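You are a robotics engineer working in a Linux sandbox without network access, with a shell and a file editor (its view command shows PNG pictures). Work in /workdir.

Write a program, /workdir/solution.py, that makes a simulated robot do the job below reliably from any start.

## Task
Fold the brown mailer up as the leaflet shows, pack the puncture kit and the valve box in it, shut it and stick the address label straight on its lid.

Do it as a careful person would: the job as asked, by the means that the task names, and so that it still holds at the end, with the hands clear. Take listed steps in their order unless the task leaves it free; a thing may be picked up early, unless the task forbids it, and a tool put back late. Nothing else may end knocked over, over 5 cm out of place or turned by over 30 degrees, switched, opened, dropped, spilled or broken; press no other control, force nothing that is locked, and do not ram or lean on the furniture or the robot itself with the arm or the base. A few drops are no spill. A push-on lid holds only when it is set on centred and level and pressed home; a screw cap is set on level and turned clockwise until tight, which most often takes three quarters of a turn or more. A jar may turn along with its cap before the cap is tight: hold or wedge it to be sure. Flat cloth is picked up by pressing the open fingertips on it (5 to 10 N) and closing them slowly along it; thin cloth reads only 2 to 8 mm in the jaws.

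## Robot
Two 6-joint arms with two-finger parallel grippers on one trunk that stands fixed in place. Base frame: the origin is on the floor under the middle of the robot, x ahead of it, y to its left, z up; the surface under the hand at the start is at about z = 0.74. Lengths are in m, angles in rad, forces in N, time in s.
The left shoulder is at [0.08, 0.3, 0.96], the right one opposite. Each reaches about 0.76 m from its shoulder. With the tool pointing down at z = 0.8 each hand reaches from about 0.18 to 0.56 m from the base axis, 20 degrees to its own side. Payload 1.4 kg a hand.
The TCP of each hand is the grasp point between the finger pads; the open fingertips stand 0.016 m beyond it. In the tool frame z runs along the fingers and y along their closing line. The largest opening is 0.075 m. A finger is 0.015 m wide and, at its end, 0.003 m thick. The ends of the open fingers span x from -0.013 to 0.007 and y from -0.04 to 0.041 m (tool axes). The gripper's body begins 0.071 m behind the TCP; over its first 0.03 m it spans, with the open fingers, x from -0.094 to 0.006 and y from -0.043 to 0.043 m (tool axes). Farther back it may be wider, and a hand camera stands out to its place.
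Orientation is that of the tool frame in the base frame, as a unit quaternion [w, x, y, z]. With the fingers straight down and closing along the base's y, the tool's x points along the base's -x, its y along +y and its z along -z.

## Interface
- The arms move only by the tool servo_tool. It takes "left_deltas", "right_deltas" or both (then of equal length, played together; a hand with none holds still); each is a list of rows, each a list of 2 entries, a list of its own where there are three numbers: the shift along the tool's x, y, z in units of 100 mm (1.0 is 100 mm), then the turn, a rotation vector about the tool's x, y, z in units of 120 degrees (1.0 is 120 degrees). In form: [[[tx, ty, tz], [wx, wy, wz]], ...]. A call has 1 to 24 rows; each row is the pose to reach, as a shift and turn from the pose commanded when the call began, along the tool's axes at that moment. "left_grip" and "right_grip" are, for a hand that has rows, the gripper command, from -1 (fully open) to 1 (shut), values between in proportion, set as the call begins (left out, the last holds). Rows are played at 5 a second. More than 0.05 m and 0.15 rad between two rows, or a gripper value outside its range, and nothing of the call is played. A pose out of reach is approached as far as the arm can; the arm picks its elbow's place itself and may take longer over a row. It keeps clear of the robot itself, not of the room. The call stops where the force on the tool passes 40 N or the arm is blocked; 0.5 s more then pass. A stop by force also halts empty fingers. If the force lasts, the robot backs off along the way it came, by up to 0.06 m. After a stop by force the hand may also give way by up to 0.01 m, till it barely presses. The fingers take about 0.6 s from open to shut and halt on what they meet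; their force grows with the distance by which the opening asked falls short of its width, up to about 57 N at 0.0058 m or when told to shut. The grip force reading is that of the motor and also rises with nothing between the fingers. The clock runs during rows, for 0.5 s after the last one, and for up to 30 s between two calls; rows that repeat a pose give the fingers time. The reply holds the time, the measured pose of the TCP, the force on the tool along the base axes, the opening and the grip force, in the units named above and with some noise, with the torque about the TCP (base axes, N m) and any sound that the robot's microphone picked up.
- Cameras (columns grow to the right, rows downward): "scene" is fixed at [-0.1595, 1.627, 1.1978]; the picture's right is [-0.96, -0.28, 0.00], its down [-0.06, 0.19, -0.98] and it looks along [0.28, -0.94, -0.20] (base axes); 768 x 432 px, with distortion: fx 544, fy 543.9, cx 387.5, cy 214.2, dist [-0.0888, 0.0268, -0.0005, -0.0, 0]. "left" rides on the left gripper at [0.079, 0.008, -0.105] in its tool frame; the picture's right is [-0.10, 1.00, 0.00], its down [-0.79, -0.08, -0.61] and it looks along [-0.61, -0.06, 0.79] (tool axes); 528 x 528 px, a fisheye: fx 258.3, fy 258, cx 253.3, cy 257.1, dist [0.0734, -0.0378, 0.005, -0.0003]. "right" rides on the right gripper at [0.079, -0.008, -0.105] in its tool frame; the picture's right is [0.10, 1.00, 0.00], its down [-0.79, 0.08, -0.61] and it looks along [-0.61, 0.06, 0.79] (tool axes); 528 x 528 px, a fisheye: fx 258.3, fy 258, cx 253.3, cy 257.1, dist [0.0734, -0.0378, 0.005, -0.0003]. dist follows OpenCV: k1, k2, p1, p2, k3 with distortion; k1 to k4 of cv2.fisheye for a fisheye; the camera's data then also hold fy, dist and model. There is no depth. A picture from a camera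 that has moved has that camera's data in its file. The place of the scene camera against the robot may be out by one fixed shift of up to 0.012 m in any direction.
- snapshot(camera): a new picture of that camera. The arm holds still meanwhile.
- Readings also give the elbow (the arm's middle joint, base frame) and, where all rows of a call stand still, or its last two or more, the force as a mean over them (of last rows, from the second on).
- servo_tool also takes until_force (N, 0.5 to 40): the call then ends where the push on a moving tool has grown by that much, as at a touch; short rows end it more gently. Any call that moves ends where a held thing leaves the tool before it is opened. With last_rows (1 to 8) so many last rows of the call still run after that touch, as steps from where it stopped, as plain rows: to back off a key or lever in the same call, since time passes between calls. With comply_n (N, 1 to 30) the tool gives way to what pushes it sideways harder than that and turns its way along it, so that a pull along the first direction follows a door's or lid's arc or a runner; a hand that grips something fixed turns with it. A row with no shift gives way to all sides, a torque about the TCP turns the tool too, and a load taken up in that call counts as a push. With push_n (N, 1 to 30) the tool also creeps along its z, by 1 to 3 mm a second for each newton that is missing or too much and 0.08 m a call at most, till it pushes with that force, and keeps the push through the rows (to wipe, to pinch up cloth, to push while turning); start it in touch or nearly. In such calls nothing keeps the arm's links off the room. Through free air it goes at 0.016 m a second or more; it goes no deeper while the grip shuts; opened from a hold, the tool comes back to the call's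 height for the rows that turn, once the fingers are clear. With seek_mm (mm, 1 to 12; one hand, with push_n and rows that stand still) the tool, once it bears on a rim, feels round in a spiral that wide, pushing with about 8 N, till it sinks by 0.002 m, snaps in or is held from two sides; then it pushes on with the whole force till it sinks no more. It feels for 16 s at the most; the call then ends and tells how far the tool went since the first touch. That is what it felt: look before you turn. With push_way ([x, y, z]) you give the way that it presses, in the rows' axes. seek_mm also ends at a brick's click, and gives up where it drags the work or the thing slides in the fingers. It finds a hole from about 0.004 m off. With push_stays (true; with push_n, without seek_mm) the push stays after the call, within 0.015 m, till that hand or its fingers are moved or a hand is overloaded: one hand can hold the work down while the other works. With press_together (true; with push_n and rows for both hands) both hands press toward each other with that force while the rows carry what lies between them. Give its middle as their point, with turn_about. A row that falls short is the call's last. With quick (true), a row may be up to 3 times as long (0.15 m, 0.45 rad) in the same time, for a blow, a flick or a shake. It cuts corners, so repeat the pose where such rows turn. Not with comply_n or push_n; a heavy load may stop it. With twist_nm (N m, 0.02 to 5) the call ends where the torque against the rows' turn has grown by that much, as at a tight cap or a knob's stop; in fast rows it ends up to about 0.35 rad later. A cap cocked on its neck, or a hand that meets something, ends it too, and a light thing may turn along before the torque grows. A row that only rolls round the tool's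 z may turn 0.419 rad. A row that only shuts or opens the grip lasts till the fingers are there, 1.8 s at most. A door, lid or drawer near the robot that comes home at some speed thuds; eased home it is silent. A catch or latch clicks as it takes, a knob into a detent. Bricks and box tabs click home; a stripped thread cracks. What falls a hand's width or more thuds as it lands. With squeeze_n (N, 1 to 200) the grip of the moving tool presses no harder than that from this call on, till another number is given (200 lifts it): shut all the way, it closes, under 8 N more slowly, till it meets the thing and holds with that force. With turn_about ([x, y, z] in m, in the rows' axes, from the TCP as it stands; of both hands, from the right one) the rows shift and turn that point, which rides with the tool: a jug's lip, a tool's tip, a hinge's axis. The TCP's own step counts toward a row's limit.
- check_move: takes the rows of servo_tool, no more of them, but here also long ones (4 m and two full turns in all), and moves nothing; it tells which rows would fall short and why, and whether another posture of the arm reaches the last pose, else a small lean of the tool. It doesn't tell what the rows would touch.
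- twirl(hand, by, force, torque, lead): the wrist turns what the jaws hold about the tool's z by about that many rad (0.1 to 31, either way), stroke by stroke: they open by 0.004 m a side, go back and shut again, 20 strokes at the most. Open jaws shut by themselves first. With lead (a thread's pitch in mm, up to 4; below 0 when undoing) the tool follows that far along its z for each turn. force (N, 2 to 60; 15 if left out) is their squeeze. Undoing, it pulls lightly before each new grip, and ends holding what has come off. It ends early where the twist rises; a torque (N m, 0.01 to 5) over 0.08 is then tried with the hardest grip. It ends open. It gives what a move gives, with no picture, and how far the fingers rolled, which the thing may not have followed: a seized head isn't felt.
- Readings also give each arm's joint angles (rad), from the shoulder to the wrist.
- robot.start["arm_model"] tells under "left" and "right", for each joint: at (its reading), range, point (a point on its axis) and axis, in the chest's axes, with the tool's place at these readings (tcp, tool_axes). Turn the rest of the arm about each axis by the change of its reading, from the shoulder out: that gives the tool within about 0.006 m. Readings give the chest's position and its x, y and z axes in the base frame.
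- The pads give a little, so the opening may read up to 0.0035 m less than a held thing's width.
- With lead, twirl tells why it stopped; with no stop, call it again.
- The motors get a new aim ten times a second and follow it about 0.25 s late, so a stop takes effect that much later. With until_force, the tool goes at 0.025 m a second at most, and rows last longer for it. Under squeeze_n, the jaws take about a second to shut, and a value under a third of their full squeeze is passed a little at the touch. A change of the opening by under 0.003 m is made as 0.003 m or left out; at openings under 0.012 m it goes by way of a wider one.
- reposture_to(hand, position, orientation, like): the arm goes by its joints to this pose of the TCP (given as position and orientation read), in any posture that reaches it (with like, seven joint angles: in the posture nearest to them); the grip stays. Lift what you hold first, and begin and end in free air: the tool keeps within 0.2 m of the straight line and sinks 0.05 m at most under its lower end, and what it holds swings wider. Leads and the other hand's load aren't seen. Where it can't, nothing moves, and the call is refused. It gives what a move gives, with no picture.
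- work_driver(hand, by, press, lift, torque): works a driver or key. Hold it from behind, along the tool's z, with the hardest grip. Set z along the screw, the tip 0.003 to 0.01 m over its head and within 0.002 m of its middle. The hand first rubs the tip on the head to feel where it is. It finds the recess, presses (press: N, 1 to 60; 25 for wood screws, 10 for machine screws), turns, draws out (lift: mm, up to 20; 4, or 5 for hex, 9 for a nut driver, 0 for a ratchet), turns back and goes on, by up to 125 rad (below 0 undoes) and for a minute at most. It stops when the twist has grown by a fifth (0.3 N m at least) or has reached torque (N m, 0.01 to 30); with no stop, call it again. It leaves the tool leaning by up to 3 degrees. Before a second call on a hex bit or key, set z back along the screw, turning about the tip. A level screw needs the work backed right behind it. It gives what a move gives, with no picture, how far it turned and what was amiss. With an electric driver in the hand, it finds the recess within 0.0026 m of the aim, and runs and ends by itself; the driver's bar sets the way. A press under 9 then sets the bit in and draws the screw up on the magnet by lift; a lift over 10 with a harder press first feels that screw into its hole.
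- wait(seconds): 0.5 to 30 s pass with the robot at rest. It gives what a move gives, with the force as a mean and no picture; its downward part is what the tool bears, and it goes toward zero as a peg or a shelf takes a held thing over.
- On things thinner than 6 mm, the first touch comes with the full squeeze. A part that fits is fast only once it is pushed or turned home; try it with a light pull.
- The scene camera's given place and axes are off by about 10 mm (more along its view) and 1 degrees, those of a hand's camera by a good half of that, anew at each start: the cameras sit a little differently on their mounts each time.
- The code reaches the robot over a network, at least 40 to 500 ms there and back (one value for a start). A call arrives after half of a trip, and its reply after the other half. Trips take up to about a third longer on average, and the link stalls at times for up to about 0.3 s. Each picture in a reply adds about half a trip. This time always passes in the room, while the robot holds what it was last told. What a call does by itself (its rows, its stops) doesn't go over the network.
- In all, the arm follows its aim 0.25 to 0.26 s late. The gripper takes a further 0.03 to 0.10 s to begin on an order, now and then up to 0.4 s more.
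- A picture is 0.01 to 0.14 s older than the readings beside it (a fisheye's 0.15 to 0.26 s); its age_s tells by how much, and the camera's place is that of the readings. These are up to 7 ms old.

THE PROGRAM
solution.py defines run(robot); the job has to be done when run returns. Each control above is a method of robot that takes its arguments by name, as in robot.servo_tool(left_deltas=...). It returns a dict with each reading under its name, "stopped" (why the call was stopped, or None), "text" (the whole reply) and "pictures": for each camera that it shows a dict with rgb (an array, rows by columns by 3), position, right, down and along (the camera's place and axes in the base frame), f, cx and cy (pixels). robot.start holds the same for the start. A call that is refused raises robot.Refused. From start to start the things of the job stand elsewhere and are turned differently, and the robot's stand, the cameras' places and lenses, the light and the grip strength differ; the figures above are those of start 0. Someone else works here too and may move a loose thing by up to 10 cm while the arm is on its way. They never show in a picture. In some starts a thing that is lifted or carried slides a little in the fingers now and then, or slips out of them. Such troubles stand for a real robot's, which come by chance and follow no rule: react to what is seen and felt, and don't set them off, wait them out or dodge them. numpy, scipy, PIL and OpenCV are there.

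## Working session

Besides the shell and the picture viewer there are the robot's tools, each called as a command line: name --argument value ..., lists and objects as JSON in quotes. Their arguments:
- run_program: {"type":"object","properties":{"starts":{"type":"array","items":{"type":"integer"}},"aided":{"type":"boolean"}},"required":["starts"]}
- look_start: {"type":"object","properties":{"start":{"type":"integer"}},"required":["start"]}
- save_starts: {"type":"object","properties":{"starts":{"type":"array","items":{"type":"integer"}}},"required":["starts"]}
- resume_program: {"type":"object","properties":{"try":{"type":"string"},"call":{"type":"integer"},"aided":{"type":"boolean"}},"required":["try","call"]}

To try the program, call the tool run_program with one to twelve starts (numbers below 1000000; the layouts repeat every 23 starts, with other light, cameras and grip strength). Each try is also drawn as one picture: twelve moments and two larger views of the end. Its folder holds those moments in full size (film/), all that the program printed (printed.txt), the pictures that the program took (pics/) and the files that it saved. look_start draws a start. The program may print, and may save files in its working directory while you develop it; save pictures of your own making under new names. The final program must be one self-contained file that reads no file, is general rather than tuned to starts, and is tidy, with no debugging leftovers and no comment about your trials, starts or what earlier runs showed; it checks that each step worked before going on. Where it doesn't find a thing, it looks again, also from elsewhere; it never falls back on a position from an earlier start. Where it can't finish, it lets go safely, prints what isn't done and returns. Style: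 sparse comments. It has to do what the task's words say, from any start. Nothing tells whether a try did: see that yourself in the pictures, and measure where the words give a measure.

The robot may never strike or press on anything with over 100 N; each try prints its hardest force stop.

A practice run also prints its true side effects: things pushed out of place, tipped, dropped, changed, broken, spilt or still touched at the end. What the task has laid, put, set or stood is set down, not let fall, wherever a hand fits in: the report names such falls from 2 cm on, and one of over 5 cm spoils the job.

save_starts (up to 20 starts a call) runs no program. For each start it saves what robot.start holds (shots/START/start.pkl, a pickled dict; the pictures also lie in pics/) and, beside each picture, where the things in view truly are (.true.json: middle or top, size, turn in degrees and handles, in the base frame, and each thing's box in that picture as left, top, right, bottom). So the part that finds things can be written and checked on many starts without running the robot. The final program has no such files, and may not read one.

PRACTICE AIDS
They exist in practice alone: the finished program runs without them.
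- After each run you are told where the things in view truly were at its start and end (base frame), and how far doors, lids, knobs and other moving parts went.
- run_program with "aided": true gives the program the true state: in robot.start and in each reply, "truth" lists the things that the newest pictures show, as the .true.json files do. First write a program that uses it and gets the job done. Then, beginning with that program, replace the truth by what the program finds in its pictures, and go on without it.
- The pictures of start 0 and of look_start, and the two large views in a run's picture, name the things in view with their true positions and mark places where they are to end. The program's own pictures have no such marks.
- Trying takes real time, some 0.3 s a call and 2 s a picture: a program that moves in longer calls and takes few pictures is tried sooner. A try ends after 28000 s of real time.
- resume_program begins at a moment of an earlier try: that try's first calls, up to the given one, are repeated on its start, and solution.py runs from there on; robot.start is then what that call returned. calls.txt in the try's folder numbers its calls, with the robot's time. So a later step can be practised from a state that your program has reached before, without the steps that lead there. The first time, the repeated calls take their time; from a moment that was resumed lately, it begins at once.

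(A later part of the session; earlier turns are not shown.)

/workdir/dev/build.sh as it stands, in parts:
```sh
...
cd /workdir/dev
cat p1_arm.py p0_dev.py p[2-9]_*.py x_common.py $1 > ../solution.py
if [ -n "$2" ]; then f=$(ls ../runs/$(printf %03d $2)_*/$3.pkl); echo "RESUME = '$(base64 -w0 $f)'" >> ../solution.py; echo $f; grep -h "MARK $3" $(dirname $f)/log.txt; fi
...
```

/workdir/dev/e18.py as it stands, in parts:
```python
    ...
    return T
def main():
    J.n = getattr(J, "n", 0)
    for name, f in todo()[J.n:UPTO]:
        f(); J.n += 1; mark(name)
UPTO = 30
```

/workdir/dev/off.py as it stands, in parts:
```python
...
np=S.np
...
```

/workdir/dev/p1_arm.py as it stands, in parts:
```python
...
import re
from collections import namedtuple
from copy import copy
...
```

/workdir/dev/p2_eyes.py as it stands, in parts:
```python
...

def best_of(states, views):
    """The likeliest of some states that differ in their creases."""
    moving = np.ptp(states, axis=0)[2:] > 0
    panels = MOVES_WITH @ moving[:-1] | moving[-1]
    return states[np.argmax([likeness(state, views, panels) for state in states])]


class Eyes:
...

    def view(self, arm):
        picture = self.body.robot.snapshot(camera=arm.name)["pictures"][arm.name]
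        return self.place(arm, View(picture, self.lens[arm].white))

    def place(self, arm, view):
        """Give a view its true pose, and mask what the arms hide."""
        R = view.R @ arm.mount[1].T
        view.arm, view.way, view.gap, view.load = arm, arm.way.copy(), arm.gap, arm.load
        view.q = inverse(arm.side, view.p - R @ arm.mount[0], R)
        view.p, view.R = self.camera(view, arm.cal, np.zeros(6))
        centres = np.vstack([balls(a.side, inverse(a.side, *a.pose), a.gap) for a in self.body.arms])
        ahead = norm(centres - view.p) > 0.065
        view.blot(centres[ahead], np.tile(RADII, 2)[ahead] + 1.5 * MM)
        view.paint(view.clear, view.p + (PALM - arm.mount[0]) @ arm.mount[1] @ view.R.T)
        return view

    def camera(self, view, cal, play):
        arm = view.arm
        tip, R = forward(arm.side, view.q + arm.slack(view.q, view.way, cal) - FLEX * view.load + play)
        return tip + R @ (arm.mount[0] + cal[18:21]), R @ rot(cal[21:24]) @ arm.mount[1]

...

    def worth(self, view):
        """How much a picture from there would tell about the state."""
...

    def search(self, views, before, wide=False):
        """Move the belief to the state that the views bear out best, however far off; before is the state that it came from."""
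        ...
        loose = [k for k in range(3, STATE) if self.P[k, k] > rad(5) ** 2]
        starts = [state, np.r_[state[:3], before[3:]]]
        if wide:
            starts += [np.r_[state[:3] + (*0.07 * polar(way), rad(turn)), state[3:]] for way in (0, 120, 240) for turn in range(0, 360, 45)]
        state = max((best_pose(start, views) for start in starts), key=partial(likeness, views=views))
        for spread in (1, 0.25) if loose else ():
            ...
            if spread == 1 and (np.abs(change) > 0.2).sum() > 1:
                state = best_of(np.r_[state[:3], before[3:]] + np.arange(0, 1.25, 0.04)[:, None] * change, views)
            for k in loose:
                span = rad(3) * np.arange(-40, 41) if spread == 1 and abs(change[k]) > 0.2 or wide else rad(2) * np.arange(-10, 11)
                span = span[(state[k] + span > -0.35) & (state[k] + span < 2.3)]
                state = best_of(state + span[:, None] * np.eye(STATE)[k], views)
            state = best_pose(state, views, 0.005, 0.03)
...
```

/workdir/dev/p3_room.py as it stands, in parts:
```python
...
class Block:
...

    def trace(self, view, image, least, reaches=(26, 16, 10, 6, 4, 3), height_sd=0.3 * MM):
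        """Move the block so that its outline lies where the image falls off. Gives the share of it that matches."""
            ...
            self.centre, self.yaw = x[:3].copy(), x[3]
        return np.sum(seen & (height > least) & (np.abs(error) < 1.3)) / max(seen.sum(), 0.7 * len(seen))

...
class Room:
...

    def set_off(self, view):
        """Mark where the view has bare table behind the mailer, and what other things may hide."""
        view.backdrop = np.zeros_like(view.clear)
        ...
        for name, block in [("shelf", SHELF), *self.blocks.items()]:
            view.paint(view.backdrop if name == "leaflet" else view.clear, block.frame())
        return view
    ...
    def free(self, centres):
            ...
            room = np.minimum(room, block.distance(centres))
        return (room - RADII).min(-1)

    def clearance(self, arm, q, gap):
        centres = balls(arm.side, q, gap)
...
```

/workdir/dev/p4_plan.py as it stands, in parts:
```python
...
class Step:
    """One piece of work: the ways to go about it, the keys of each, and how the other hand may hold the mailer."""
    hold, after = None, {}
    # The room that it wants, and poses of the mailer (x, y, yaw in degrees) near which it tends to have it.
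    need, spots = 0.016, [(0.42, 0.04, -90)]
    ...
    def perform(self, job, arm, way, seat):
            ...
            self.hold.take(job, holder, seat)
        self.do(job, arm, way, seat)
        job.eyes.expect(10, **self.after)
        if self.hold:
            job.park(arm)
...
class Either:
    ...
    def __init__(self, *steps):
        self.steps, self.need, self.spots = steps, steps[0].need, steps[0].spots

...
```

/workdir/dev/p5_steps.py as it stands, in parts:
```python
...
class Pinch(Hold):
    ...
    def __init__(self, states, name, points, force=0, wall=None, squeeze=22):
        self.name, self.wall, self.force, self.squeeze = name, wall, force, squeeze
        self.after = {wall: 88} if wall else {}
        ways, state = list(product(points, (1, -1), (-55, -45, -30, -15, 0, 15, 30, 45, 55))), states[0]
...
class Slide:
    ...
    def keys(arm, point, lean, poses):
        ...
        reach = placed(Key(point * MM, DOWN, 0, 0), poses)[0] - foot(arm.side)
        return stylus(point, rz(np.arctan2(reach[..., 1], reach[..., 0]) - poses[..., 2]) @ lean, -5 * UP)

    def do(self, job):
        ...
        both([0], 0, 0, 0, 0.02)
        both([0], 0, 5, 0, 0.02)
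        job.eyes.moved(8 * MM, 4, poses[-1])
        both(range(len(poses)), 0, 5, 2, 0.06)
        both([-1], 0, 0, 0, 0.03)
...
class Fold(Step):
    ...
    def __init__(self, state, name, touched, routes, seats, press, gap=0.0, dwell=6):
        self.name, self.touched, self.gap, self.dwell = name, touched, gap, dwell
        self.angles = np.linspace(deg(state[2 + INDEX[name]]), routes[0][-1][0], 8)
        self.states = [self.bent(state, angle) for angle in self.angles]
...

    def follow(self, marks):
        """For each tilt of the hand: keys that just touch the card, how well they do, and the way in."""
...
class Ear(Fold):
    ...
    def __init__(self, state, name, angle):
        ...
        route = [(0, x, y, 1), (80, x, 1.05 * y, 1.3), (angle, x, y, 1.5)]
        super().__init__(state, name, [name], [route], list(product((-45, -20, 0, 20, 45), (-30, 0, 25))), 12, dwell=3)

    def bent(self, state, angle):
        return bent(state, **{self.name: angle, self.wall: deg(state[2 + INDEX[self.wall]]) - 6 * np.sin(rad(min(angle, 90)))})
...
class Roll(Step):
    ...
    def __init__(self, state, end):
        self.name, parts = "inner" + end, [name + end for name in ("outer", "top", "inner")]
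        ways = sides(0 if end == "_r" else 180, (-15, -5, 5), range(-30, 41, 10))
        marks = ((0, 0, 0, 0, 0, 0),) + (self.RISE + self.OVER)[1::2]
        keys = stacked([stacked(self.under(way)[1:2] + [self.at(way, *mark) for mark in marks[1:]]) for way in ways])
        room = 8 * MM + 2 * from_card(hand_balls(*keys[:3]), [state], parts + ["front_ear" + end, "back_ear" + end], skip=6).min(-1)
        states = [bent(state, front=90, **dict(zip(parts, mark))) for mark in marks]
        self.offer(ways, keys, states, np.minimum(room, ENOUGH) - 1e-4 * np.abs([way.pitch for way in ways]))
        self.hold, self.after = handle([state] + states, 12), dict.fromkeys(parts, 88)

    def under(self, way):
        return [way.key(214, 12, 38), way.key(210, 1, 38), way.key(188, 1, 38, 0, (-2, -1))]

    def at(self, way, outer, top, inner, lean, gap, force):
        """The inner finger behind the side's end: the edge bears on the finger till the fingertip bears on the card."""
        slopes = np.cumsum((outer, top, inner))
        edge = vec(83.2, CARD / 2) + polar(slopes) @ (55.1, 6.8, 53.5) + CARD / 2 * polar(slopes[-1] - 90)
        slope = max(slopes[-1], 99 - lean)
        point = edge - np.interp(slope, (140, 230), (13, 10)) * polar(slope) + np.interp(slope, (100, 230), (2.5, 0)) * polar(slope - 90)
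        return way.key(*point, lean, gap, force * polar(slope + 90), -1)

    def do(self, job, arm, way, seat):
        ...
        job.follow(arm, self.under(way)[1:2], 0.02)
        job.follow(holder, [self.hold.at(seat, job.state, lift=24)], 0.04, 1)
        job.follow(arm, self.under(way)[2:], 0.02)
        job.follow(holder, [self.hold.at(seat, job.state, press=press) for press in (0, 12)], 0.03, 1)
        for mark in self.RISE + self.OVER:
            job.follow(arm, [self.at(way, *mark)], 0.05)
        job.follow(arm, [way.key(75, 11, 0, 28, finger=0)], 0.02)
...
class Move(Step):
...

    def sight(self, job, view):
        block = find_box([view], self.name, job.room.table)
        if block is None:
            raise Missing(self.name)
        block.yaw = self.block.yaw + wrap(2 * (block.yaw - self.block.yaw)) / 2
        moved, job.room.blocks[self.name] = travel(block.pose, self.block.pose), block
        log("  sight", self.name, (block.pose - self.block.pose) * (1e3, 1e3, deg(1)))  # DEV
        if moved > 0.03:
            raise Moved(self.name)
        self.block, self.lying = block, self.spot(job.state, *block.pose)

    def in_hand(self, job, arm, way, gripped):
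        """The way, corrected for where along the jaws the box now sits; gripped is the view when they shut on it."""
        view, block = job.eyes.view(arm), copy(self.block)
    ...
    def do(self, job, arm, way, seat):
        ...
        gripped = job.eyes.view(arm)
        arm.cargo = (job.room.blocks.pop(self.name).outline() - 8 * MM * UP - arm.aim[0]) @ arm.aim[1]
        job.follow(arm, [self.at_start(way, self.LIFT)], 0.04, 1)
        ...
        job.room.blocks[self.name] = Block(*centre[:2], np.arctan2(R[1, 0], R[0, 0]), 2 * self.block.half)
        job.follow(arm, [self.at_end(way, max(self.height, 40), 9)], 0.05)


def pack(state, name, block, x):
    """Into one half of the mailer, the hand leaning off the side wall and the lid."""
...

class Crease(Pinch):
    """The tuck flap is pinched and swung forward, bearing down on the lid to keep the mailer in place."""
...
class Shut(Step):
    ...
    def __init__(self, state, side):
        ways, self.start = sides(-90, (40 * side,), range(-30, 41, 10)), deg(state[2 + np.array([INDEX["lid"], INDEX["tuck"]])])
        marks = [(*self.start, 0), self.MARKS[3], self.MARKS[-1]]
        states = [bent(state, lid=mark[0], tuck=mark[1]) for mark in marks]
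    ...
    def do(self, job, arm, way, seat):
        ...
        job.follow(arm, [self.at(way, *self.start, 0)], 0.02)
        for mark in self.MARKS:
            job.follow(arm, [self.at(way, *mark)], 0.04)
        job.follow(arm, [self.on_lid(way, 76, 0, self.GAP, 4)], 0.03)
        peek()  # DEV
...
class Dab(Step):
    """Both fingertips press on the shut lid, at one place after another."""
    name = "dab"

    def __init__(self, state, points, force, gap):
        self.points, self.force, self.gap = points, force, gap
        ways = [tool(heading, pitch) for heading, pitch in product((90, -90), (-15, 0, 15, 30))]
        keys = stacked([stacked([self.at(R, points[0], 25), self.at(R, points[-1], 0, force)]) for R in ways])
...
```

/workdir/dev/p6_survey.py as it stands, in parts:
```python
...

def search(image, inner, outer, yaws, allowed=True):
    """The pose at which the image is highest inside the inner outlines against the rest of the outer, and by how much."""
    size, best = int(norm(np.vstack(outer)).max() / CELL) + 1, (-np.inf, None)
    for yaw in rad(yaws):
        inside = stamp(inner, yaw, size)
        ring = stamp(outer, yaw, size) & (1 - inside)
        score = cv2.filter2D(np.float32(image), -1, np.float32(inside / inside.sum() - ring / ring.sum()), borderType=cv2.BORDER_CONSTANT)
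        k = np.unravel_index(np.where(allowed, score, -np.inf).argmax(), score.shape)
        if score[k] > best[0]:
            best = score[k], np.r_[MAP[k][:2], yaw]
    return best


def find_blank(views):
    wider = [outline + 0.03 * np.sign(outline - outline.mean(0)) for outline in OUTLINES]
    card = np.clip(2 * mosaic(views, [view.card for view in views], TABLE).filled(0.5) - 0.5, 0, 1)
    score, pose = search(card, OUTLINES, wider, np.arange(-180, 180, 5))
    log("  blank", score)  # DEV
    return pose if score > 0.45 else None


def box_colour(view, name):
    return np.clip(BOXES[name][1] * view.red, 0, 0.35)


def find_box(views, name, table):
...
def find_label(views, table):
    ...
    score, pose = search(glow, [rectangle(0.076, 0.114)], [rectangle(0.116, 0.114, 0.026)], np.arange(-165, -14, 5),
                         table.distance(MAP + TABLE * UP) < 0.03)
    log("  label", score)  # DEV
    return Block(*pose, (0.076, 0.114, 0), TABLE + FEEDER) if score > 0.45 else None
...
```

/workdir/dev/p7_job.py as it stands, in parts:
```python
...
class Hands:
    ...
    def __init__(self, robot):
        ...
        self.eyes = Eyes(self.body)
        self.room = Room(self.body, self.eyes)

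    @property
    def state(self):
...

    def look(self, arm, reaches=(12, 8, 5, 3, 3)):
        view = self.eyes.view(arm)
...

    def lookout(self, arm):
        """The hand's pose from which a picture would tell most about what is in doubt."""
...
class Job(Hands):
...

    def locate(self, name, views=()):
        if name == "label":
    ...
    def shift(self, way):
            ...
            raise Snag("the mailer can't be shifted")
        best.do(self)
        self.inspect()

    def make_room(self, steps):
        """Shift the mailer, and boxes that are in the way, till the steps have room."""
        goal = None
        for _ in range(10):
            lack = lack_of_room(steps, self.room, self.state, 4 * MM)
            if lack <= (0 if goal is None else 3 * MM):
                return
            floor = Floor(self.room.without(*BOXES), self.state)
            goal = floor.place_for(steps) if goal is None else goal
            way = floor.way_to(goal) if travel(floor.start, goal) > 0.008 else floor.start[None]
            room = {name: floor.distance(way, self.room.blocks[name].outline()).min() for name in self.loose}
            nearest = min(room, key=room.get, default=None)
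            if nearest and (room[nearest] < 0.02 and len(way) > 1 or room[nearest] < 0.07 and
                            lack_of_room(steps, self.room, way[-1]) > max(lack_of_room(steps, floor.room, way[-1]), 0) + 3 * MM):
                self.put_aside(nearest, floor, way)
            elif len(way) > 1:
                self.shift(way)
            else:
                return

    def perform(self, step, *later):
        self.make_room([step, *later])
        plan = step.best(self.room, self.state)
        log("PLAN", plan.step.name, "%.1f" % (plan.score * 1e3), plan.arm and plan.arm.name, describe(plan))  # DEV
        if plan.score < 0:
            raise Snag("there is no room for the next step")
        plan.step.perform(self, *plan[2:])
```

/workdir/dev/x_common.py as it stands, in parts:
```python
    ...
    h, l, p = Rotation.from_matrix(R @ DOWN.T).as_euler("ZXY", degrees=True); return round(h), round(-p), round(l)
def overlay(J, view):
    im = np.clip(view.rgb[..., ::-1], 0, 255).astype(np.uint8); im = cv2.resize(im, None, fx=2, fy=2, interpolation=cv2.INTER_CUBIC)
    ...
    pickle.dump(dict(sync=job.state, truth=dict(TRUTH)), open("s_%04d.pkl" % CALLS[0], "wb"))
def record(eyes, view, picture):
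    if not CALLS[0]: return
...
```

```bash
cd /workdir/dev && cat > ../tmp/e3.py <<'E'
exec(open('/workdir/tmp/ed.py').read())
f='p2_eyes.py'
sub(f,'''    def worth(self, view):''','''    def search''','''    def loosen(self, name, sd):
        k = 2 + INDEX[name]
        self.P[k, k] = max(self.P[k, k], rad(sd) ** 2)

    def telling(self, view):
        """The information on the state that a picture from there would give."""
        shape = self.shape
        edges = shape.edges(view)
        J = apply(shape.motion(edges.points, edges.panel), view.slope(edges.points, edges.normal))
        J *= (np.where(edges.plain, 0.2, 0.08) / np.maximum(0.7 * norm(edges.along), 1))[:, None]
        return J.T @ J

''')
rep(f,'''        starts = [state, np.r_[state[:3], before[3:]]]
''','''        starts = np.unique([state, before, np.r_[state[:3], before[3:]]], axis=0).tolist()
''')
rep(f,'''        state = max((best_pose(start, views) for start in starts)''','''        state = max((best_pose(np.array(start), views) for start in starts)''')
rep(f,'''def best_of(states, views):
    """The likeliest of some states that differ in their creases."""
''','''def best_of(states, views, expected):
    """The likeliest of some states that differ in their creases."""
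''')
rep(f,'''    return states[np.argmax([likeness(state, views, panels) for state in states])]''','''    return max(states, key=lambda state: likeness(state, views, panels) - 400 * np.abs(state - expected)[3:].sum())''')
rep(f,'''0.04)[:, None] * change, views)''','''0.04)[:, None] * change, views, self.x[:STATE])''')
rep(f,'''np.eye(STATE)[k], views)''','''np.eye(STATE)[k], views, self.x[:STATE])''')
rep(f,'''        view.paint(view.clear, view.p + (PALM - arm.mount[0]) @ arm.mount[1] @ view.R.T)
''','''        view.paint(view.clear, view.p + (PALM - arm.mount[0]) @ arm.mount[1] @ view.R.T)
        for holder in self.body.arms:
            if holder.cargo is not None:
                view.paint(view.clear, holder.tip + 1.1 * holder.cargo @ holder.pose[1].T)
''')
rep(f,'''        return self.place(arm, View(picture, self.lens[arm].white))
''','''        view = self.place(arm, View(picture, self.lens[arm].white))
        record(self, view, picture)  # DEV
        return view
''')
f='p3_room.py'
rep(f,'''(np.abs(error) < 1.3)) / max''','''(np.abs(error) < 1 + 1.2 * MM * norm(J[:, :3]))) / max''')
rep(f,'height_sd=0.3 * MM','height_sd=1.5 * MM')
rep(f,'''        return (room - RADII).min(-1)

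    def clearance''','''        return (room - RADII).min(-1)

    def clearance''')
f='p4_plan.py'
rep(f,'''        self.do(job, arm, way, seat)
        job.eyes.expect(10, **self.after)
''','''        self.do(job, arm, way, seat)
        job.eyes.expect(10, **self.after)
''')
rep(f,'''        self.steps, self.need, self.spots = steps, steps[0].need, steps[0].spots''','''        self.steps, self.need, self.spots = steps, steps[0].need, steps[0].spots''')
f='p5_steps.py'
rep(f,'''        both([0], 0, 5, 0, 0.02)
''','''        both([0], 0, 9, 0, 0.02)
''')
rep(f,'both(range(len(poses)), 0, 5, 2, 0.06)','both(range(len(poses)), 0, 9, 4, 0.06)')
rep(f,'@ lean, -5 * UP)','@ lean, -9 * UP)')
rep(f,'''        super().__init__(state, name, [name], [route], list(product((-45, -20, 0, 20, 45), (-30, 0, 25))), 12, dwell=3)
''','''        super().__init__(state, name, [name], [route], list(product((-45, -20, 0, 20, 45), (-30, 0, 25))), 12, dwell=3)
        self.after[self.wall] = deg(self.states[-1][2 + INDEX[self.wall]])
''')
sub(f,'''        self.name, parts = "inner" + end''','''    def at(self, way, outer''','''        self.name, parts = "inner" + end, [name + end for name in ("outer", "top", "inner")]
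        self.rest = [deg(state[2 + INDEX[part]]) for part in parts]
        self.flat, marks = self.rest[0] < 9, np.array(self.RISE + self.OVER)
        slopes = marks[:, :3].sum(1)
        self.marks = np.maximum(marks, (*self.rest, 0, 0, 0))[slopes > min(sum(self.rest) + 5, 230)]
        self.first = (*self.rest, *(np.interp(sum(self.rest), slopes, marks[:, k]) for k in (3, 4)), 0)
        ways, some = sides(0 if end == "_r" else 180, (-15, -5, 5), range(-30, 41, 10)), self.marks[::-2]
        keys = stacked([stacked(self.under(way)[1:2] + [self.at(way, *mark) for mark in some]) for way in ways])
        room = 8 * MM + 2 * from_card(hand_balls(*keys[:3]), [state], parts + ["front_ear" + end, "back_ear" + end], skip=6).min(-1)
        states = [bent(state, front=90, **dict(zip(parts, mark))) for mark in (self.rest, *some)]
        self.offer(ways, keys, states, np.minimum(room, ENOUGH) - 1e-4 * np.abs([way.pitch for way in ways]))
        self.hold, self.after = handle([state] + states, 12), dict.fromkeys(parts, 88)

    def under(self, way):
        if self.flat:
            return [way.key(216, 14, 38), way.key(210, 3, 38), way.key(187, 3, 38)]
        return [self.at(way, *self.first, off=off) for off in (14, 8, 0)]

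''')
rep(f,'def at(self, way, outer, top, inner, lean, gap, force):','def at(self, way, outer, top, inner, lean, gap, force, off=0):')
rep(f,'np.interp(slope, (100, 230), (2.5, 0)) * polar(slope - 90)','(off + np.interp(slope, (100, 230), (2.5, 0))) * polar(slope - 90)')
rep(f,'self.hold.at(seat, job.state, lift=24)','self.hold.at(seat, job.state, lift=34 * self.flat)')
rep(f,'''        for mark in self.RISE + self.OVER:
''','''        for mark in self.marks:
''')
sub(f,'''    def sight(self, job, view):''','''    def in_hand''','''    def sight(self, job, view):
        """Find the box in a view from close by; it is to be where it is believed."""
        block, believed = find_box([view], self.name, job.room.table), job.room.blocks[self.name]
        if block is None:
            raise Missing(self.name)
        block.yaw = believed.yaw + wrap(2 * (block.yaw - believed.yaw)) / 2
        job.room.blocks[self.name] = block
        log("  sight", self.name, (block.pose - believed.pose) * (1e3, 1e3, deg(1)))  # DEV
        if travel(block.pose, believed.pose) > 0.03:
            raise Moved(self.name)
        self.block, self.lying = block, self.spot(job.state, *block.pose)

''')
rep(f,'''.pop(self.name).outline() - 8 * MM * UP - arm.aim[0])''','''.pop(self.name).frame() - arm.aim[0])''')
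rep(f,'''        job.follow(arm, [self.at_end(way, max(self.height, 40), 9)], 0.05)
''','''        job.follow(arm, [self.at_end(way, max(self.height, 50), 9)], 0.05)
        job.unclasp(arm, 75)
        self.sight(job, job.eyes.view(arm))
''')
rep(f,'''        ways, self.start = sides(-90, (40 * side,), range(-30, 41, 10)), deg(state[2 + np.array([INDEX["lid"], INDEX["tuck"]])])
''','''        ways, self.start = sides(-90, (40 * side,), range(-30, 41, 10)), deg(state[2 + np.array([INDEX["lid"], INDEX["tuck"]])])
''')
rep(f,'''        for mark in self.MARKS:
            job.follow(arm, [self.at(way, *mark)], 0.04)
''','''        for lid, tuck, *rest in self.MARKS:
            job.follow(arm, [self.at(way, max(lid, self.start[0]), max(tuck, self.start[1]), *rest)], 0.04)
''')
rep(f,'''    name = "dab"

    def __init__(self, state, points, force, gap):
        self.points, self.force, self.gap = points, force, gap
''','''    def __init__(self, state, name, points, force, gap):
        self.name, self.points, self.force, self.gap = name, points, force, gap
''')
rep(f,'''at one place after another."""
''','''at one place after another."""

''')
rep(f,'''        self.name, self.wall, self.force, self.squeeze = name, wall, force, squeeze
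''','''        self.name, self.wall, self.force, self.squeeze = name, wall, force, squeeze
''')
f='p7_job.py'
sub(f,'''    def look(self''','''    def follow''','''    def view(self, arm):
        return self.room.set_off(self.eyes.view(arm))

    def look(self, arm, reaches=(12, 8, 5, 3, 3)):
        """Refine the belief by a picture, which is to show the mailer where it is believed."""
        view, before = self.room.set_off(self.eyes.view(arm)), self.state
        share = self.eyes.fit([view], reaches)
        report(self, share, [view])  # DEV
        if share < MATCH:
            belief = self.eyes.x.copy(), self.eyes.P.copy()
            self.eyes.search([view], before)
            share = self.eyes.fit([view], reaches[-3:])
            report(self, share, [view])  # DEV
            if travel(before[:3], self.state[:3]) > 0.02:
                raise Moved("mailer")
            if share < MATCH:
                self.eyes.x, self.eyes.P = belief
        return view

''')
rep(f,'''    def view(self, arm):
        return self.room.set_off(self.eyes.view(arm))

''','')
sub(f,'''    def lookout(self''','''    def locate''','''    def lookout(self, arm, known):
        """The hand's pose from which a picture would add most to what is known, and what would then be known."""
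        shape, view = self.eyes.shape, copy(self.eyes.lens[arm])
        middles = np.array([contour.mean(0) for contour in shape.contours])
        doubt = np.diag(self.eyes.P)[2:STATE - 1] + 1e-4
        target = (middles.mean(0) + doubt @ middles / doubt.sum()) / 2
        R = np.vstack([TILTS] * 3)
        tips = target - np.repeat((0.24, 0.3, 0.36), len(TILTS))[:, None] * R[..., 2] - R @ arm.mount[0]
        q = inverse(arm.side, tips, R)
        some = np.flatnonzero(leeway(q) > 0.1)
        options = [(-np.inf, self.room.home(arm), known)]
        for k in self.chance.permutation(some[self.room.clearance(arm, q[some], arm.gap) > 0.035])[:60]:
            view.p, view.R = tips[k] + R[k] @ arm.mount[0], R[k] @ arm.mount[1]
            then = known + self.eyes.telling(self.room.set_off(view, hide=False))
            worth = np.linalg.slogdet(np.eye(STATE) + self.eyes.P[:STATE, :STATE] @ then)[1]
            options.append((worth - 0.4 * np.abs(q[k] - arm.q).max(), (tips[k], R[k]), then))
        return max(options, key=lambda option: option[0])[1:]

    def inspect(self, before):
        """Look the mailer over with both hands' cameras, from more places if need be; before is its state at the last time."""
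        views, known = [], 0
        for attempt in range(3):
            for arm in sorted(self.body.arms, key=lambda arm: -norm(arm.aim[0] - self.room.home(arm)[0])):
                pose, known = self.lookout(arm, known)
                self.room.go(arm, *pose, speed=0.18)
                views.append(self.room.set_off(self.eyes.view(arm)))
            self.eyes.search(views, before, wide=attempt > 0)
            share = self.eyes.fit(views, (6, 4, 3, 3))
            sync(self, before, share)  # DEV
            if share > 0.7 - 0.07 * attempt:
                return views
        raise GiveUp("the mailer doesn't look as it should")


class Job(Hands):
    def __init__(self, robot):
        super().__init__(robot)
        self.label, self.packed = None, {}
        self.tries, self.done, self.angles = Counter(), set(), {}
        self.goal, self.shifts = None, 0

    def find_mailer(self, views):
        for pose in blank_poses(views):
            self.eyes.moved(0.02, 5, pose)
            share = self.eyes.fit(views, (30, 22, 16, 10, 6, 4, 3))
            report(self, share)  # DEV
            if share > MATCH:
                return pose

    def survey(self):
        views = self.tour(TOURS[0])
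        self.seek("mailer", self.find_mailer, views)
        self.room.table, leaflet = find_table(views, self.eyes.shape)
        if leaflet:
            self.room.blocks["leaflet"] = leaflet
        self.locate("label", views)
        for name in BOXES:
            self.locate(name, views)

''')
rep(f,'''        self.room = Room(self.body, self.eyes)
''','''        self.room = Room(self.body, self.eyes)
        self.chance = np.random.default_rng(0)
''')
rep(f,'''        best.do(self)
        self.inspect()
''','''        best.do(self)
''')
sub(f,'''    def make_room''',None,'''    def make_room(self, steps):
        """Shift the mailer, or a box that is in its way, if that gives the steps room that they lack."""
        self.shifts += 1
        if self.shifts > 8 or lack_of_room(steps, self.room, self.state, 4 * MM) <= (0 if self.goal is None else 3 * MM):
            return False
        floor = Floor(self.room.without(*BOXES), self.state)
        self.goal = floor.place_for(steps) if self.goal is None else self.goal
        way = floor.way_to(self.goal) if travel(floor.start, self.goal) > 0.008 else floor.start[None]
        room = {name: floor.distance(way, self.room.blocks[name].outline()).min() for name in BOXES if name not in self.packed}
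        nearest = min(room, key=room.get, default=None)
        if nearest and (room[nearest] < 0.02 and len(way) > 1 or room[nearest] < 0.07 and
                        lack_of_room(steps, self.room, way[-1]) > max(lack_of_room(steps, floor.room, way[-1]), 0) + 3 * MM):
            self.put_aside(nearest, floor, way)
        elif len(way) > 1:
            self.shift(way)
        else:
            return False
        return True

    def perform(self, step):
        plan, self.goal, self.shifts = step.best(self.room, self.state), None, 0
        step = plan.step
        self.tries[type(step), step.name] += 1
        log("PLAN", type(step).__name__, step.name, "%.1f" % (plan.score * 1e3), plan.arm and plan.arm.name, describe(plan))  # DEV
        if self.tries[type(step), step.name] > 5 or plan.score < -5 * MM:
            raise GiveUp(f"the step '{type(step).__name__.lower()} {step.name}' doesn't come off")
        try:
            step.perform(self, *plan[2:])
        except Snag:
            for name in step.after:
                self.eyes.loosen(name, 30)
            raise
        self.done.add((type(step), step.name))
        self.angles[type(step), step.name] = step.angle

    def overbend(self, kind, name, angle, rest, most):
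        """How far to bend a crease so that it springs back to rest: further, if the last time left it a little short."""
        short = rest - self.eyes.angle(name)
        return min(self.angles.get((kind, name), angle) + ((kind, name) in self.done and 0 < short < 25) * min(short / 0.6, 12), most)

    def rolled(self, end):
        outer, top, inner = (self.eyes.angle(name + end) for name in ("outer", "top", "inner"))
        return outer > 78 and outer + top + inner > 250

    def fold_walls(self):
        state, angle, bend = self.state, self.eyes.angle, self.overbend
        if angle("back") < 24 or angle("front") < 7:
            prised = bent(state, front=max(10, angle("front")))
            tilted = bent(prised, back=max(35, angle("back")))
            return ([Prise(state, bend(Prise, "front", 28, 11, 45))] * int(angle("front") < 7)
                    + [Tilt(prised, bend(Tilt, "back", 82, 34, 90))] * int(angle("back") < 24)
                    + [Front(tilted, 140), Back(bent(tilted, front=82), 150)])
        if angle("front") < 66 and max(angle("front_ear_l"), angle("front_ear_r")) < 30:
            return [Front(state, bend(Front, "front", 140, 80, 150))]
        if angle("back") < 70 and max(angle("back_ear_l"), angle("back_ear_r")) < 30:
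            return [Back(state, bend(Back, "back", 150, 85, 156))]
        for name in ("front_ear_l", "front_ear_r", "back_ear_l", "back_ear_r"):
            if angle(name) < 75:
                return [Ear(state, name, bend(Ear, name, 150, 88, 160))]

    def roll_sides(self):
        state = self.state
        for end, other in (("_r", "_l"), ("_l", "_r")):
            if not self.rolled(end):
                stood = self.tries[Pinch, "back_ear_l"] + self.tries[Pinch, "back_ear_r"]
                if self.eyes.angle("back") < 84 - 2 * stood and not self.rolled(other):
                    return [Either(*[Pinch([state], "back_ear" + e, [(s * 110, 82), (s * 118, 82)], wall="back") for s, e in ((1, "_r"), (-1, "_l"))])]
                self.done.discard((Seat, "top" + end))
                return [Roll(state, end)]
            if (Seat, "top" + end) not in self.done:
                return [Seat(state, end)]

    def pack_boxes(self):
        for name in BOXES:
            if name not in self.packed:
                x = [place - np.sign(place) * 58 for place in self.packed.values()] + [29]
                return [Pack(self.state, name, self.room.blocks[name], np.clip(x[0], -36, 36))]

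    def shut_lid(self):
        state, angle = self.state, self.eyes.angle
        if angle("lid") < 20:
            for name in ("wing_r", "wing_l"):
                if angle(name) < 85 - 2 * self.tries[Wing, name]:
                    return [Wing(state, name, self.overbend(Wing, name, 150, 90, 160))]
            if angle("tuck") < 35:
                return [Crease(state, 92)]
        if angle("lid") < 72:
            return [Either(Shut(state, 1), Shut(state, -1)), Label(bent(state, lid=90, tuck=90), self.label)]
        if (Dab, "lid") not in self.done or angle("lid") < 86 - self.tries[Dab, "lid"]:
            return [Dab(state, "lid", [(0, -45)], 10, 70)]

    def stick_label(self):
        if (Label, "label") not in self.done:
            return [Label(self.state, self.label)]
        if (Dab, "label") not in self.done:
            return [Dab(self.state, "label", [(Label.ACROSS, y) for y in (48, 29, 10, -10, -29, -48)], 8, 44)]

    def next_steps(self):
        """The leaflet's next step by how the mailer lies now, followed by others that are to have room in the same place."""
        if self.eyes.angle("rock") > 8:
            return [Flatten(self.state)]
        sides_up = self.rolled("_r") or self.rolled("_l")
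        return (not sides_up and self.fold_walls()) or self.roll_sides() or self.pack_boxes() or self.shut_lid() or self.stick_label()

    def take_stock(self, before):
        """See how the mailer and the boxes lie."""
        for name in NAMES[1:]:
            held = any(self.rolled(end) and name in [part + end for part in ("front_ear", "back_ear")] + ["front", "back"] for end in ("_r", "_l"))
            hidden = held or name in ("tuck", "wing_r", "wing_l") and self.eyes.angle("lid") > 80
            self.eyes.loosen(name, 0.5 if hidden else 6 if self.eyes.angle(name) > 5 else 2)
        views = self.inspect(before)
        for name in BOXES:
            if name not in self.packed:
                seen = find_box(views, name, self.room.table)
                if name not in self.room.blocks or seen and norm(seen.centre - self.room.blocks[name].centre) > 0.02:
                    self.locate(name, views)
                x, y, _ = rz(-self.state[2]) @ (self.room.blocks[name].centre - self.eyes.shape.t[0]) / MM
                if self.rolled("_r") and self.rolled("_l") and abs(x) < 55 and abs(y) < 40:
                    self.packed[name] = x
                    del self.room.blocks[name]

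    def let_go(self):
        """Open the hands where they are, and draw them back."""
        for arm in sorted(self.body.arms, key=lambda arm: not arm.adrift):
            if norm(arm.aim[0] - self.room.home(arm)[0]) > 0.02:
                arm.push = SLACK
                self.unclasp(arm, arm.gap / MM + 14 if arm.grip > 0.9 and arm.gap > MM or arm.cargo is not None else arm.gap / MM)
                if self.room.clearance(arm, inverse(arm.side, *arm.aim), arm.gap) < 0.01:
                    self.leave(arm, -0.035 * arm.aim[1][:, 2])
        for arm in self.body.arms:
            self.park(arm)

    def advance(self):
        """Take one step on; False when none is left."""
        before = self.state
        try:
            steps = self.next_steps()
            if not steps:
                return False
            if not self.make_room(steps):
                self.perform(steps[0])
        except Snag as snag:
            print("trying again:", type(snag).__name__.lower(), snag)
            log("SNAG", type(snag).__name__, snag)  # DEV
            self.let_go()
            if isinstance(snag, Missing):
                self.room.blocks.pop(str(snag), None)
                self.locate(str(snag))
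        self.take_stock(before)
        return True
''')
f='p3_room.py'
rep(f,'''    def set_off(self, view):
        """Mark where the view has bare table behind the mailer, and what other things may hide."""''','''    def set_off(self, view, hide=True):
        """Mark where the view has bare table behind the mailer, and what other things may hide."""''')
rep(f,'''view.backdrop if name == "leaflet" else view.clear''','''view.clear if hide and name in ("shelf", "feeder") else view.backdrop''')
f='p6_survey.py'
sub(f,'def search(','def box_colour','''def search(image, inner, outer, yaws, allowed=True):
    """For each yaw, best first: by how much the image is higher inside the inner outlines than in the rest of the outer, and where."""
    size, found = int(norm(np.vstack(outer)).max() / CELL) + 1, []
    for yaw in rad(yaws):
        inside = stamp(inner, yaw, size)
        ring = stamp(outer, yaw, size) & (1 - inside)
        score = cv2.filter2D(np.float32(image), -1, np.float32(inside / inside.sum() - ring / ring.sum()), borderType=cv2.BORDER_CONSTANT)
        k = np.unravel_index(np.where(allowed, score, -np.inf).argmax(), score.shape)
        found.append((score[k], np.r_[MAP[k][:2], yaw]))
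    return sorted(found, key=lambda hit: -hit[0])


def blank_poses(views):
    """The likeliest poses of the flat blank."""
    wider = [outline + 0.03 * np.sign(outline - outline.mean(0)) for outline in OUTLINES]
    votes = [cv2.resize(view.votes, view.clear.shape) for view in views]
    poses = []
    for score, pose in search(mosaic(views, votes, TABLE).filled(0), OUTLINES, wider, np.arange(-180, 180, 5)):
        if all(travel(pose, other) > 0.06 for other in poses):
            log("  blank", score)  # DEV
            poses.append(pose)
    return poses[:4]


''')
rep(f,'''table.distance(MAP + TABLE * UP) < 0.03)
''','''table.distance(MAP + TABLE * UP) < 0.03)[0]
''')
f='p5_steps.py'
sub(f,'def pack(state','class Crease','''class Pack(Move):
    """A box goes into one half of the mailer, the hand leaning off the side wall and the lid."""
    spots = [(0.42, 0.08, -90)]

    def __init__(self, state, name, block, x):
        super().__init__(state, name, block, [(vec(x, 4, 15) * MM, rz(np.pi / 2) @ rx(rad(-10 * np.sign(x))), 0)], 80, (20, 25, 30, 35))


''')
rep(f,'''        self.name, self.touched, self.gap, self.dwell = name, touched, gap, dwell
''','''        self.name, self.touched, self.gap, self.dwell, self.angle = name, touched, gap, dwell, routes[0][-1][0]
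''')
rep(f,'routes[0][-1][0], 8)','self.angle, 8)')
rep('p4_plan.py','    hold, after = None, {}\n','    hold, angle, after = None, None, {}\n')
rep('p1_arm.py','from collections import namedtuple','from collections import Counter, namedtuple')
rep('p2_eyes.py','''span = rad(3) * np.arange(-40, 41) if spread == 1 and abs(change[k]) > 0.2 or wide else''','''span = rad(3) * np.arange(-40, 41) if spread == 1 and (abs(change[k]) > 0.2 or wide or self.P[k, k] > 0.2) else''')
f='x_common.py'
sub(f,'def overlay','def record','''def errors(job):
    x = job.eyes.x; t = true_pose() if "brown mailer" in TRUTH else x[:3]
    bad = {k: (round(job.eyes.angle(k)), round(TRUTH[k]["now"])) for k in NAMES[1:] if k in FRESH and abs(job.eyes.angle(k) - TRUTH[k]["now"]) > 2.5}
    return "off", (x[:2] - t[:2]) * 1e3, "%.1f" % deg(wrap(x[2] - t[2])), bad
def report(job, share, views=()):
    log("  fit %.2f" % share, [int(v.expected) for v in views], *errors(job))
def sync(job, before, share):
    if TRUTH: peek()
    log("  SEEN %.2f" % share, job.state[:3] * (1e3, 1e3, deg(1)), {k: round(job.eyes.angle(k)) for k, i in list(INDEX.items())[1:] if abs(job.eyes.angle(k) - deg(before[2 + i])) > 2}, *errors(job), "clicks", job.body.clicks)
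    true = bent(job.state, **{k: TRUTH[k]["now"] for k in NAMES[1:] if k in TRUTH})
    pickle.dump(dict(sync=true, seen=job.state, before=before, truth=dict(TRUTH)), open("s_%04d.pkl" % CALLS[0], "wb"))
''')
rep(f,'''if k not in ("rgb", "arm", "clear")}''','''if k not in ("rgb", "arm", "clear", "backdrop")}''')
rep(f,'''    for v in E.lens.values(): v.rgb = None
''','''    for v in E.lens.values(): v.rgb = None
''')
sub(f,'def set_offset','def run','')
rep(f,'''    print("mark", name, CALLS[0]); log''','''    log''')
open('e19.py','w').write('''def main():
    if not RESUME: J.survey(); J.calibrate(); mark("cal"); J.n = 0
    while True:
        J.n = getattr(J, "n", 0) + 1
        if J.n > 70 or not J.advance(): break
        mark("m%d" % J.n)
    J.let_go(); print("done", J.n)
''')
E
python3 ../tmp/e3.py; ./build.sh e19.py; cat > ../tmp/v3.py <<'E'
import os; os.environ['OMP_NUM_THREADS']='1'; os.environ['OPENBLAS_NUM_THREADS']='1'
exec(open('/workdir/dev/vw.py').read())
from multiprocessing import Pool
cv2.setNumThreads(1)
def f(a):
    out=[]; S.log=lambda *a:out.append(' '.join(('%.2f'%x if isinstance(x,float) else str(x)) for x in a))
    run,n=a
    if run==60:
        W,C,T=survey(n); J=job(n,False)[0]; V=[]
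        for w in W:
            arm=J.body.arms[w.arm.side<0]
            v=S.View(dict(position=w.p,right=w.R[:,0],down=w.R[:,1],along=w.R[:,2],f=w.f[0],fy=w.f[1],cx=w.c[0],cy=w.c[1],dist=w.k,rgb=w.rgb),J.eyes.lens[arm].white); v.rgb=w.rgb/np.float32(v.white)
            for k in ('q','way','gap','load'): setattr(v,k,getattr(w,k))
            v.arm=arm; v.clear&=w.clear; v.paint(v.clear, v.p + (S.PALM - arm.mount[0]) @ arm.mount[1] @ v.R.T); V.append(v)
    else:
        V=views(run,n,['tour'],0,19); J=job(n,False)[0]; T=V[-1].d['truth']; S.TRUTH.clear(); S.TRUTH.update(T)
        for v in V: v.arm=J.body.arms[v.arm.side<0]; v.backdrop[:]=1; v.clear=S.View.__new__(S.View) and (np.unpackbits(v.d['clear']).reshape(528,528)&np.uint8(np.hypot(*(np.indices((528,528))-v.c[::-1,None,None]))<1.13*258)); v.paint(v.clear, v.p + (S.PALM - v.arm.mount[0]) @ v.arm.mount[1] @ v.R.T)
    J.tour=lambda looks:V; J.survey(); T={**truth(n),**T}
    for k in S.BOXES: out.append(str(np.round((J.room.blocks[k].centre[:2]-T[k]['centre'][:2])*1e3)))
    out.append(str(np.round((J.label.centre[:2]-T['address label']['centre'][:2])*1e3)))
    t=J.room.table; out.append('table %s %s'%(np.round(t.pose*(1e3,1e3,57)),np.round(t.half[:2]*2e3))+' leaf %s'%np.round(J.room.blocks['leaflet'].centre[:2]*1e3))
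    return f'{a} '+' |'.join(' '.join(o.split()) for o in out if 'box' not in o and (not 'blank' in o or o in out[:2]))
with Pool(2) as P:
    for r in P.imap(f,[(61,8)]+[(60,n) for n in range(10)]): print(r,flush=True)
E
python3 ../tmp/v3.py
```

```text
(61, 8) blank 1.1025788 |blank 1.0882739 |fit 0.92 [] off [ 4.5 -0.7] -0.2 {} |label 0.51579344 |[ 7. -2.] |[ 6. -2.] |[ 3. -4.] |table [560. 61. -1.] [ 660. 1226.] leaf [ 718. -313.]
(60, 0) blank 1.715142 |blank 1.4002918 |fit 0.92 [] off [1.2 1.5] -0.4 {} |label 0.7378922 |[1. 1.] |[2. 3.] |[0. 3.] |table [514. 88. 0.] [ 676. 1168.] leaf [ 735. -204.]
(60, 1) blank 1.6482767 |blank 1.262433 |fit 0.98 [] off [-13.7 0.3] 0.7 {} |label 0.6305763 |[-15. 1.] |[-16. 2.] |[-12. 2.] |table [500. 62. 0.] [ 672. 1220.] leaf [ 688. -278.]
(60, 2) blank 1.6783336 |blank 1.3961459 |fit 0.96 [] off [-5.2 4.6] 0.4 {} |label 0.67260474 |[-8. 5.] |[-7. 5.] |[-1. 5.] |table [558. 64. 0.] [ 676. 1216.] leaf [ 767. -322.]
(60, 3) blank 1.7357237 |blank 1.3706201 |fit 0.98 [] off [11.5 0.3] 0.3 {} |label 0.6885097 |[ 9. -3.] |[10. -0.] |[15. -3.] |table [528. -66. 0.] [ 680. 1220.] leaf [ 723. -460.]
(60, 4) blank 1.6947237 |blank 1.2977935 |fit 0.99 [] off [-0.2 -7.8] -1.3 {} |label 0.7024685 |[ 5. -6.] |[ 5. -8.] |[ -6. -12.] |table [513. 7. -2.] [ 675. 1241.] leaf [ 700. -313.]
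(60, 5) blank 1.3844998 |blank 1.3228691 |fit 0.91 [] off [-1.6 0.9] -0.7 {} |label 0.74307394 |[-0. 0.] |[ 3. -0.] |[-5. 2.] |table [512. 27. -1.] [ 678. 1236.] leaf [ 655. -308.]
(60, 6) blank 1.1681329 |blank 1.1070536 |fit 0.92 [] off [-1.3 8.8] 2.1 {} |label 0.6092008 |[-12. 9.] |[-8. 13.] |[ 8. 16.] |table [561. 40. 1.] [ 671. 1233.] leaf [ 779. -272.]
(60, 7) blank 1.70899 |blank 1.3694535 |fit 0.98 [] off [11. 4.9] 0.8 {} |label 0.58780944 |[8. 2.] |[7. 3.] |[14. 5.] |table [564. -22. 0.] [ 656. 1236.] leaf [ 767. -340.]
(60, 8) blank 1.2610471 |blank 1.1427509 |fit 0.95 [] off [4.6 1.5] -0.1 {} |label 0.5450488 |[6. 0.] |[6. 0.] |[7. 0.] |table [560. 62. -1.] [ 661. 1223.] leaf [ 718. -309.]
(60, 9) blank 1.443801 |blank 1.2021468 |fit 0.84 [] off [4.1 1.6] 0.2 {} |label 0.7348033 |[3. 1.] |[6. 1.] |[3. 2.] |table [614. 88. 0.] [ 564. 1168.] leaf [ 824. -263.]
```

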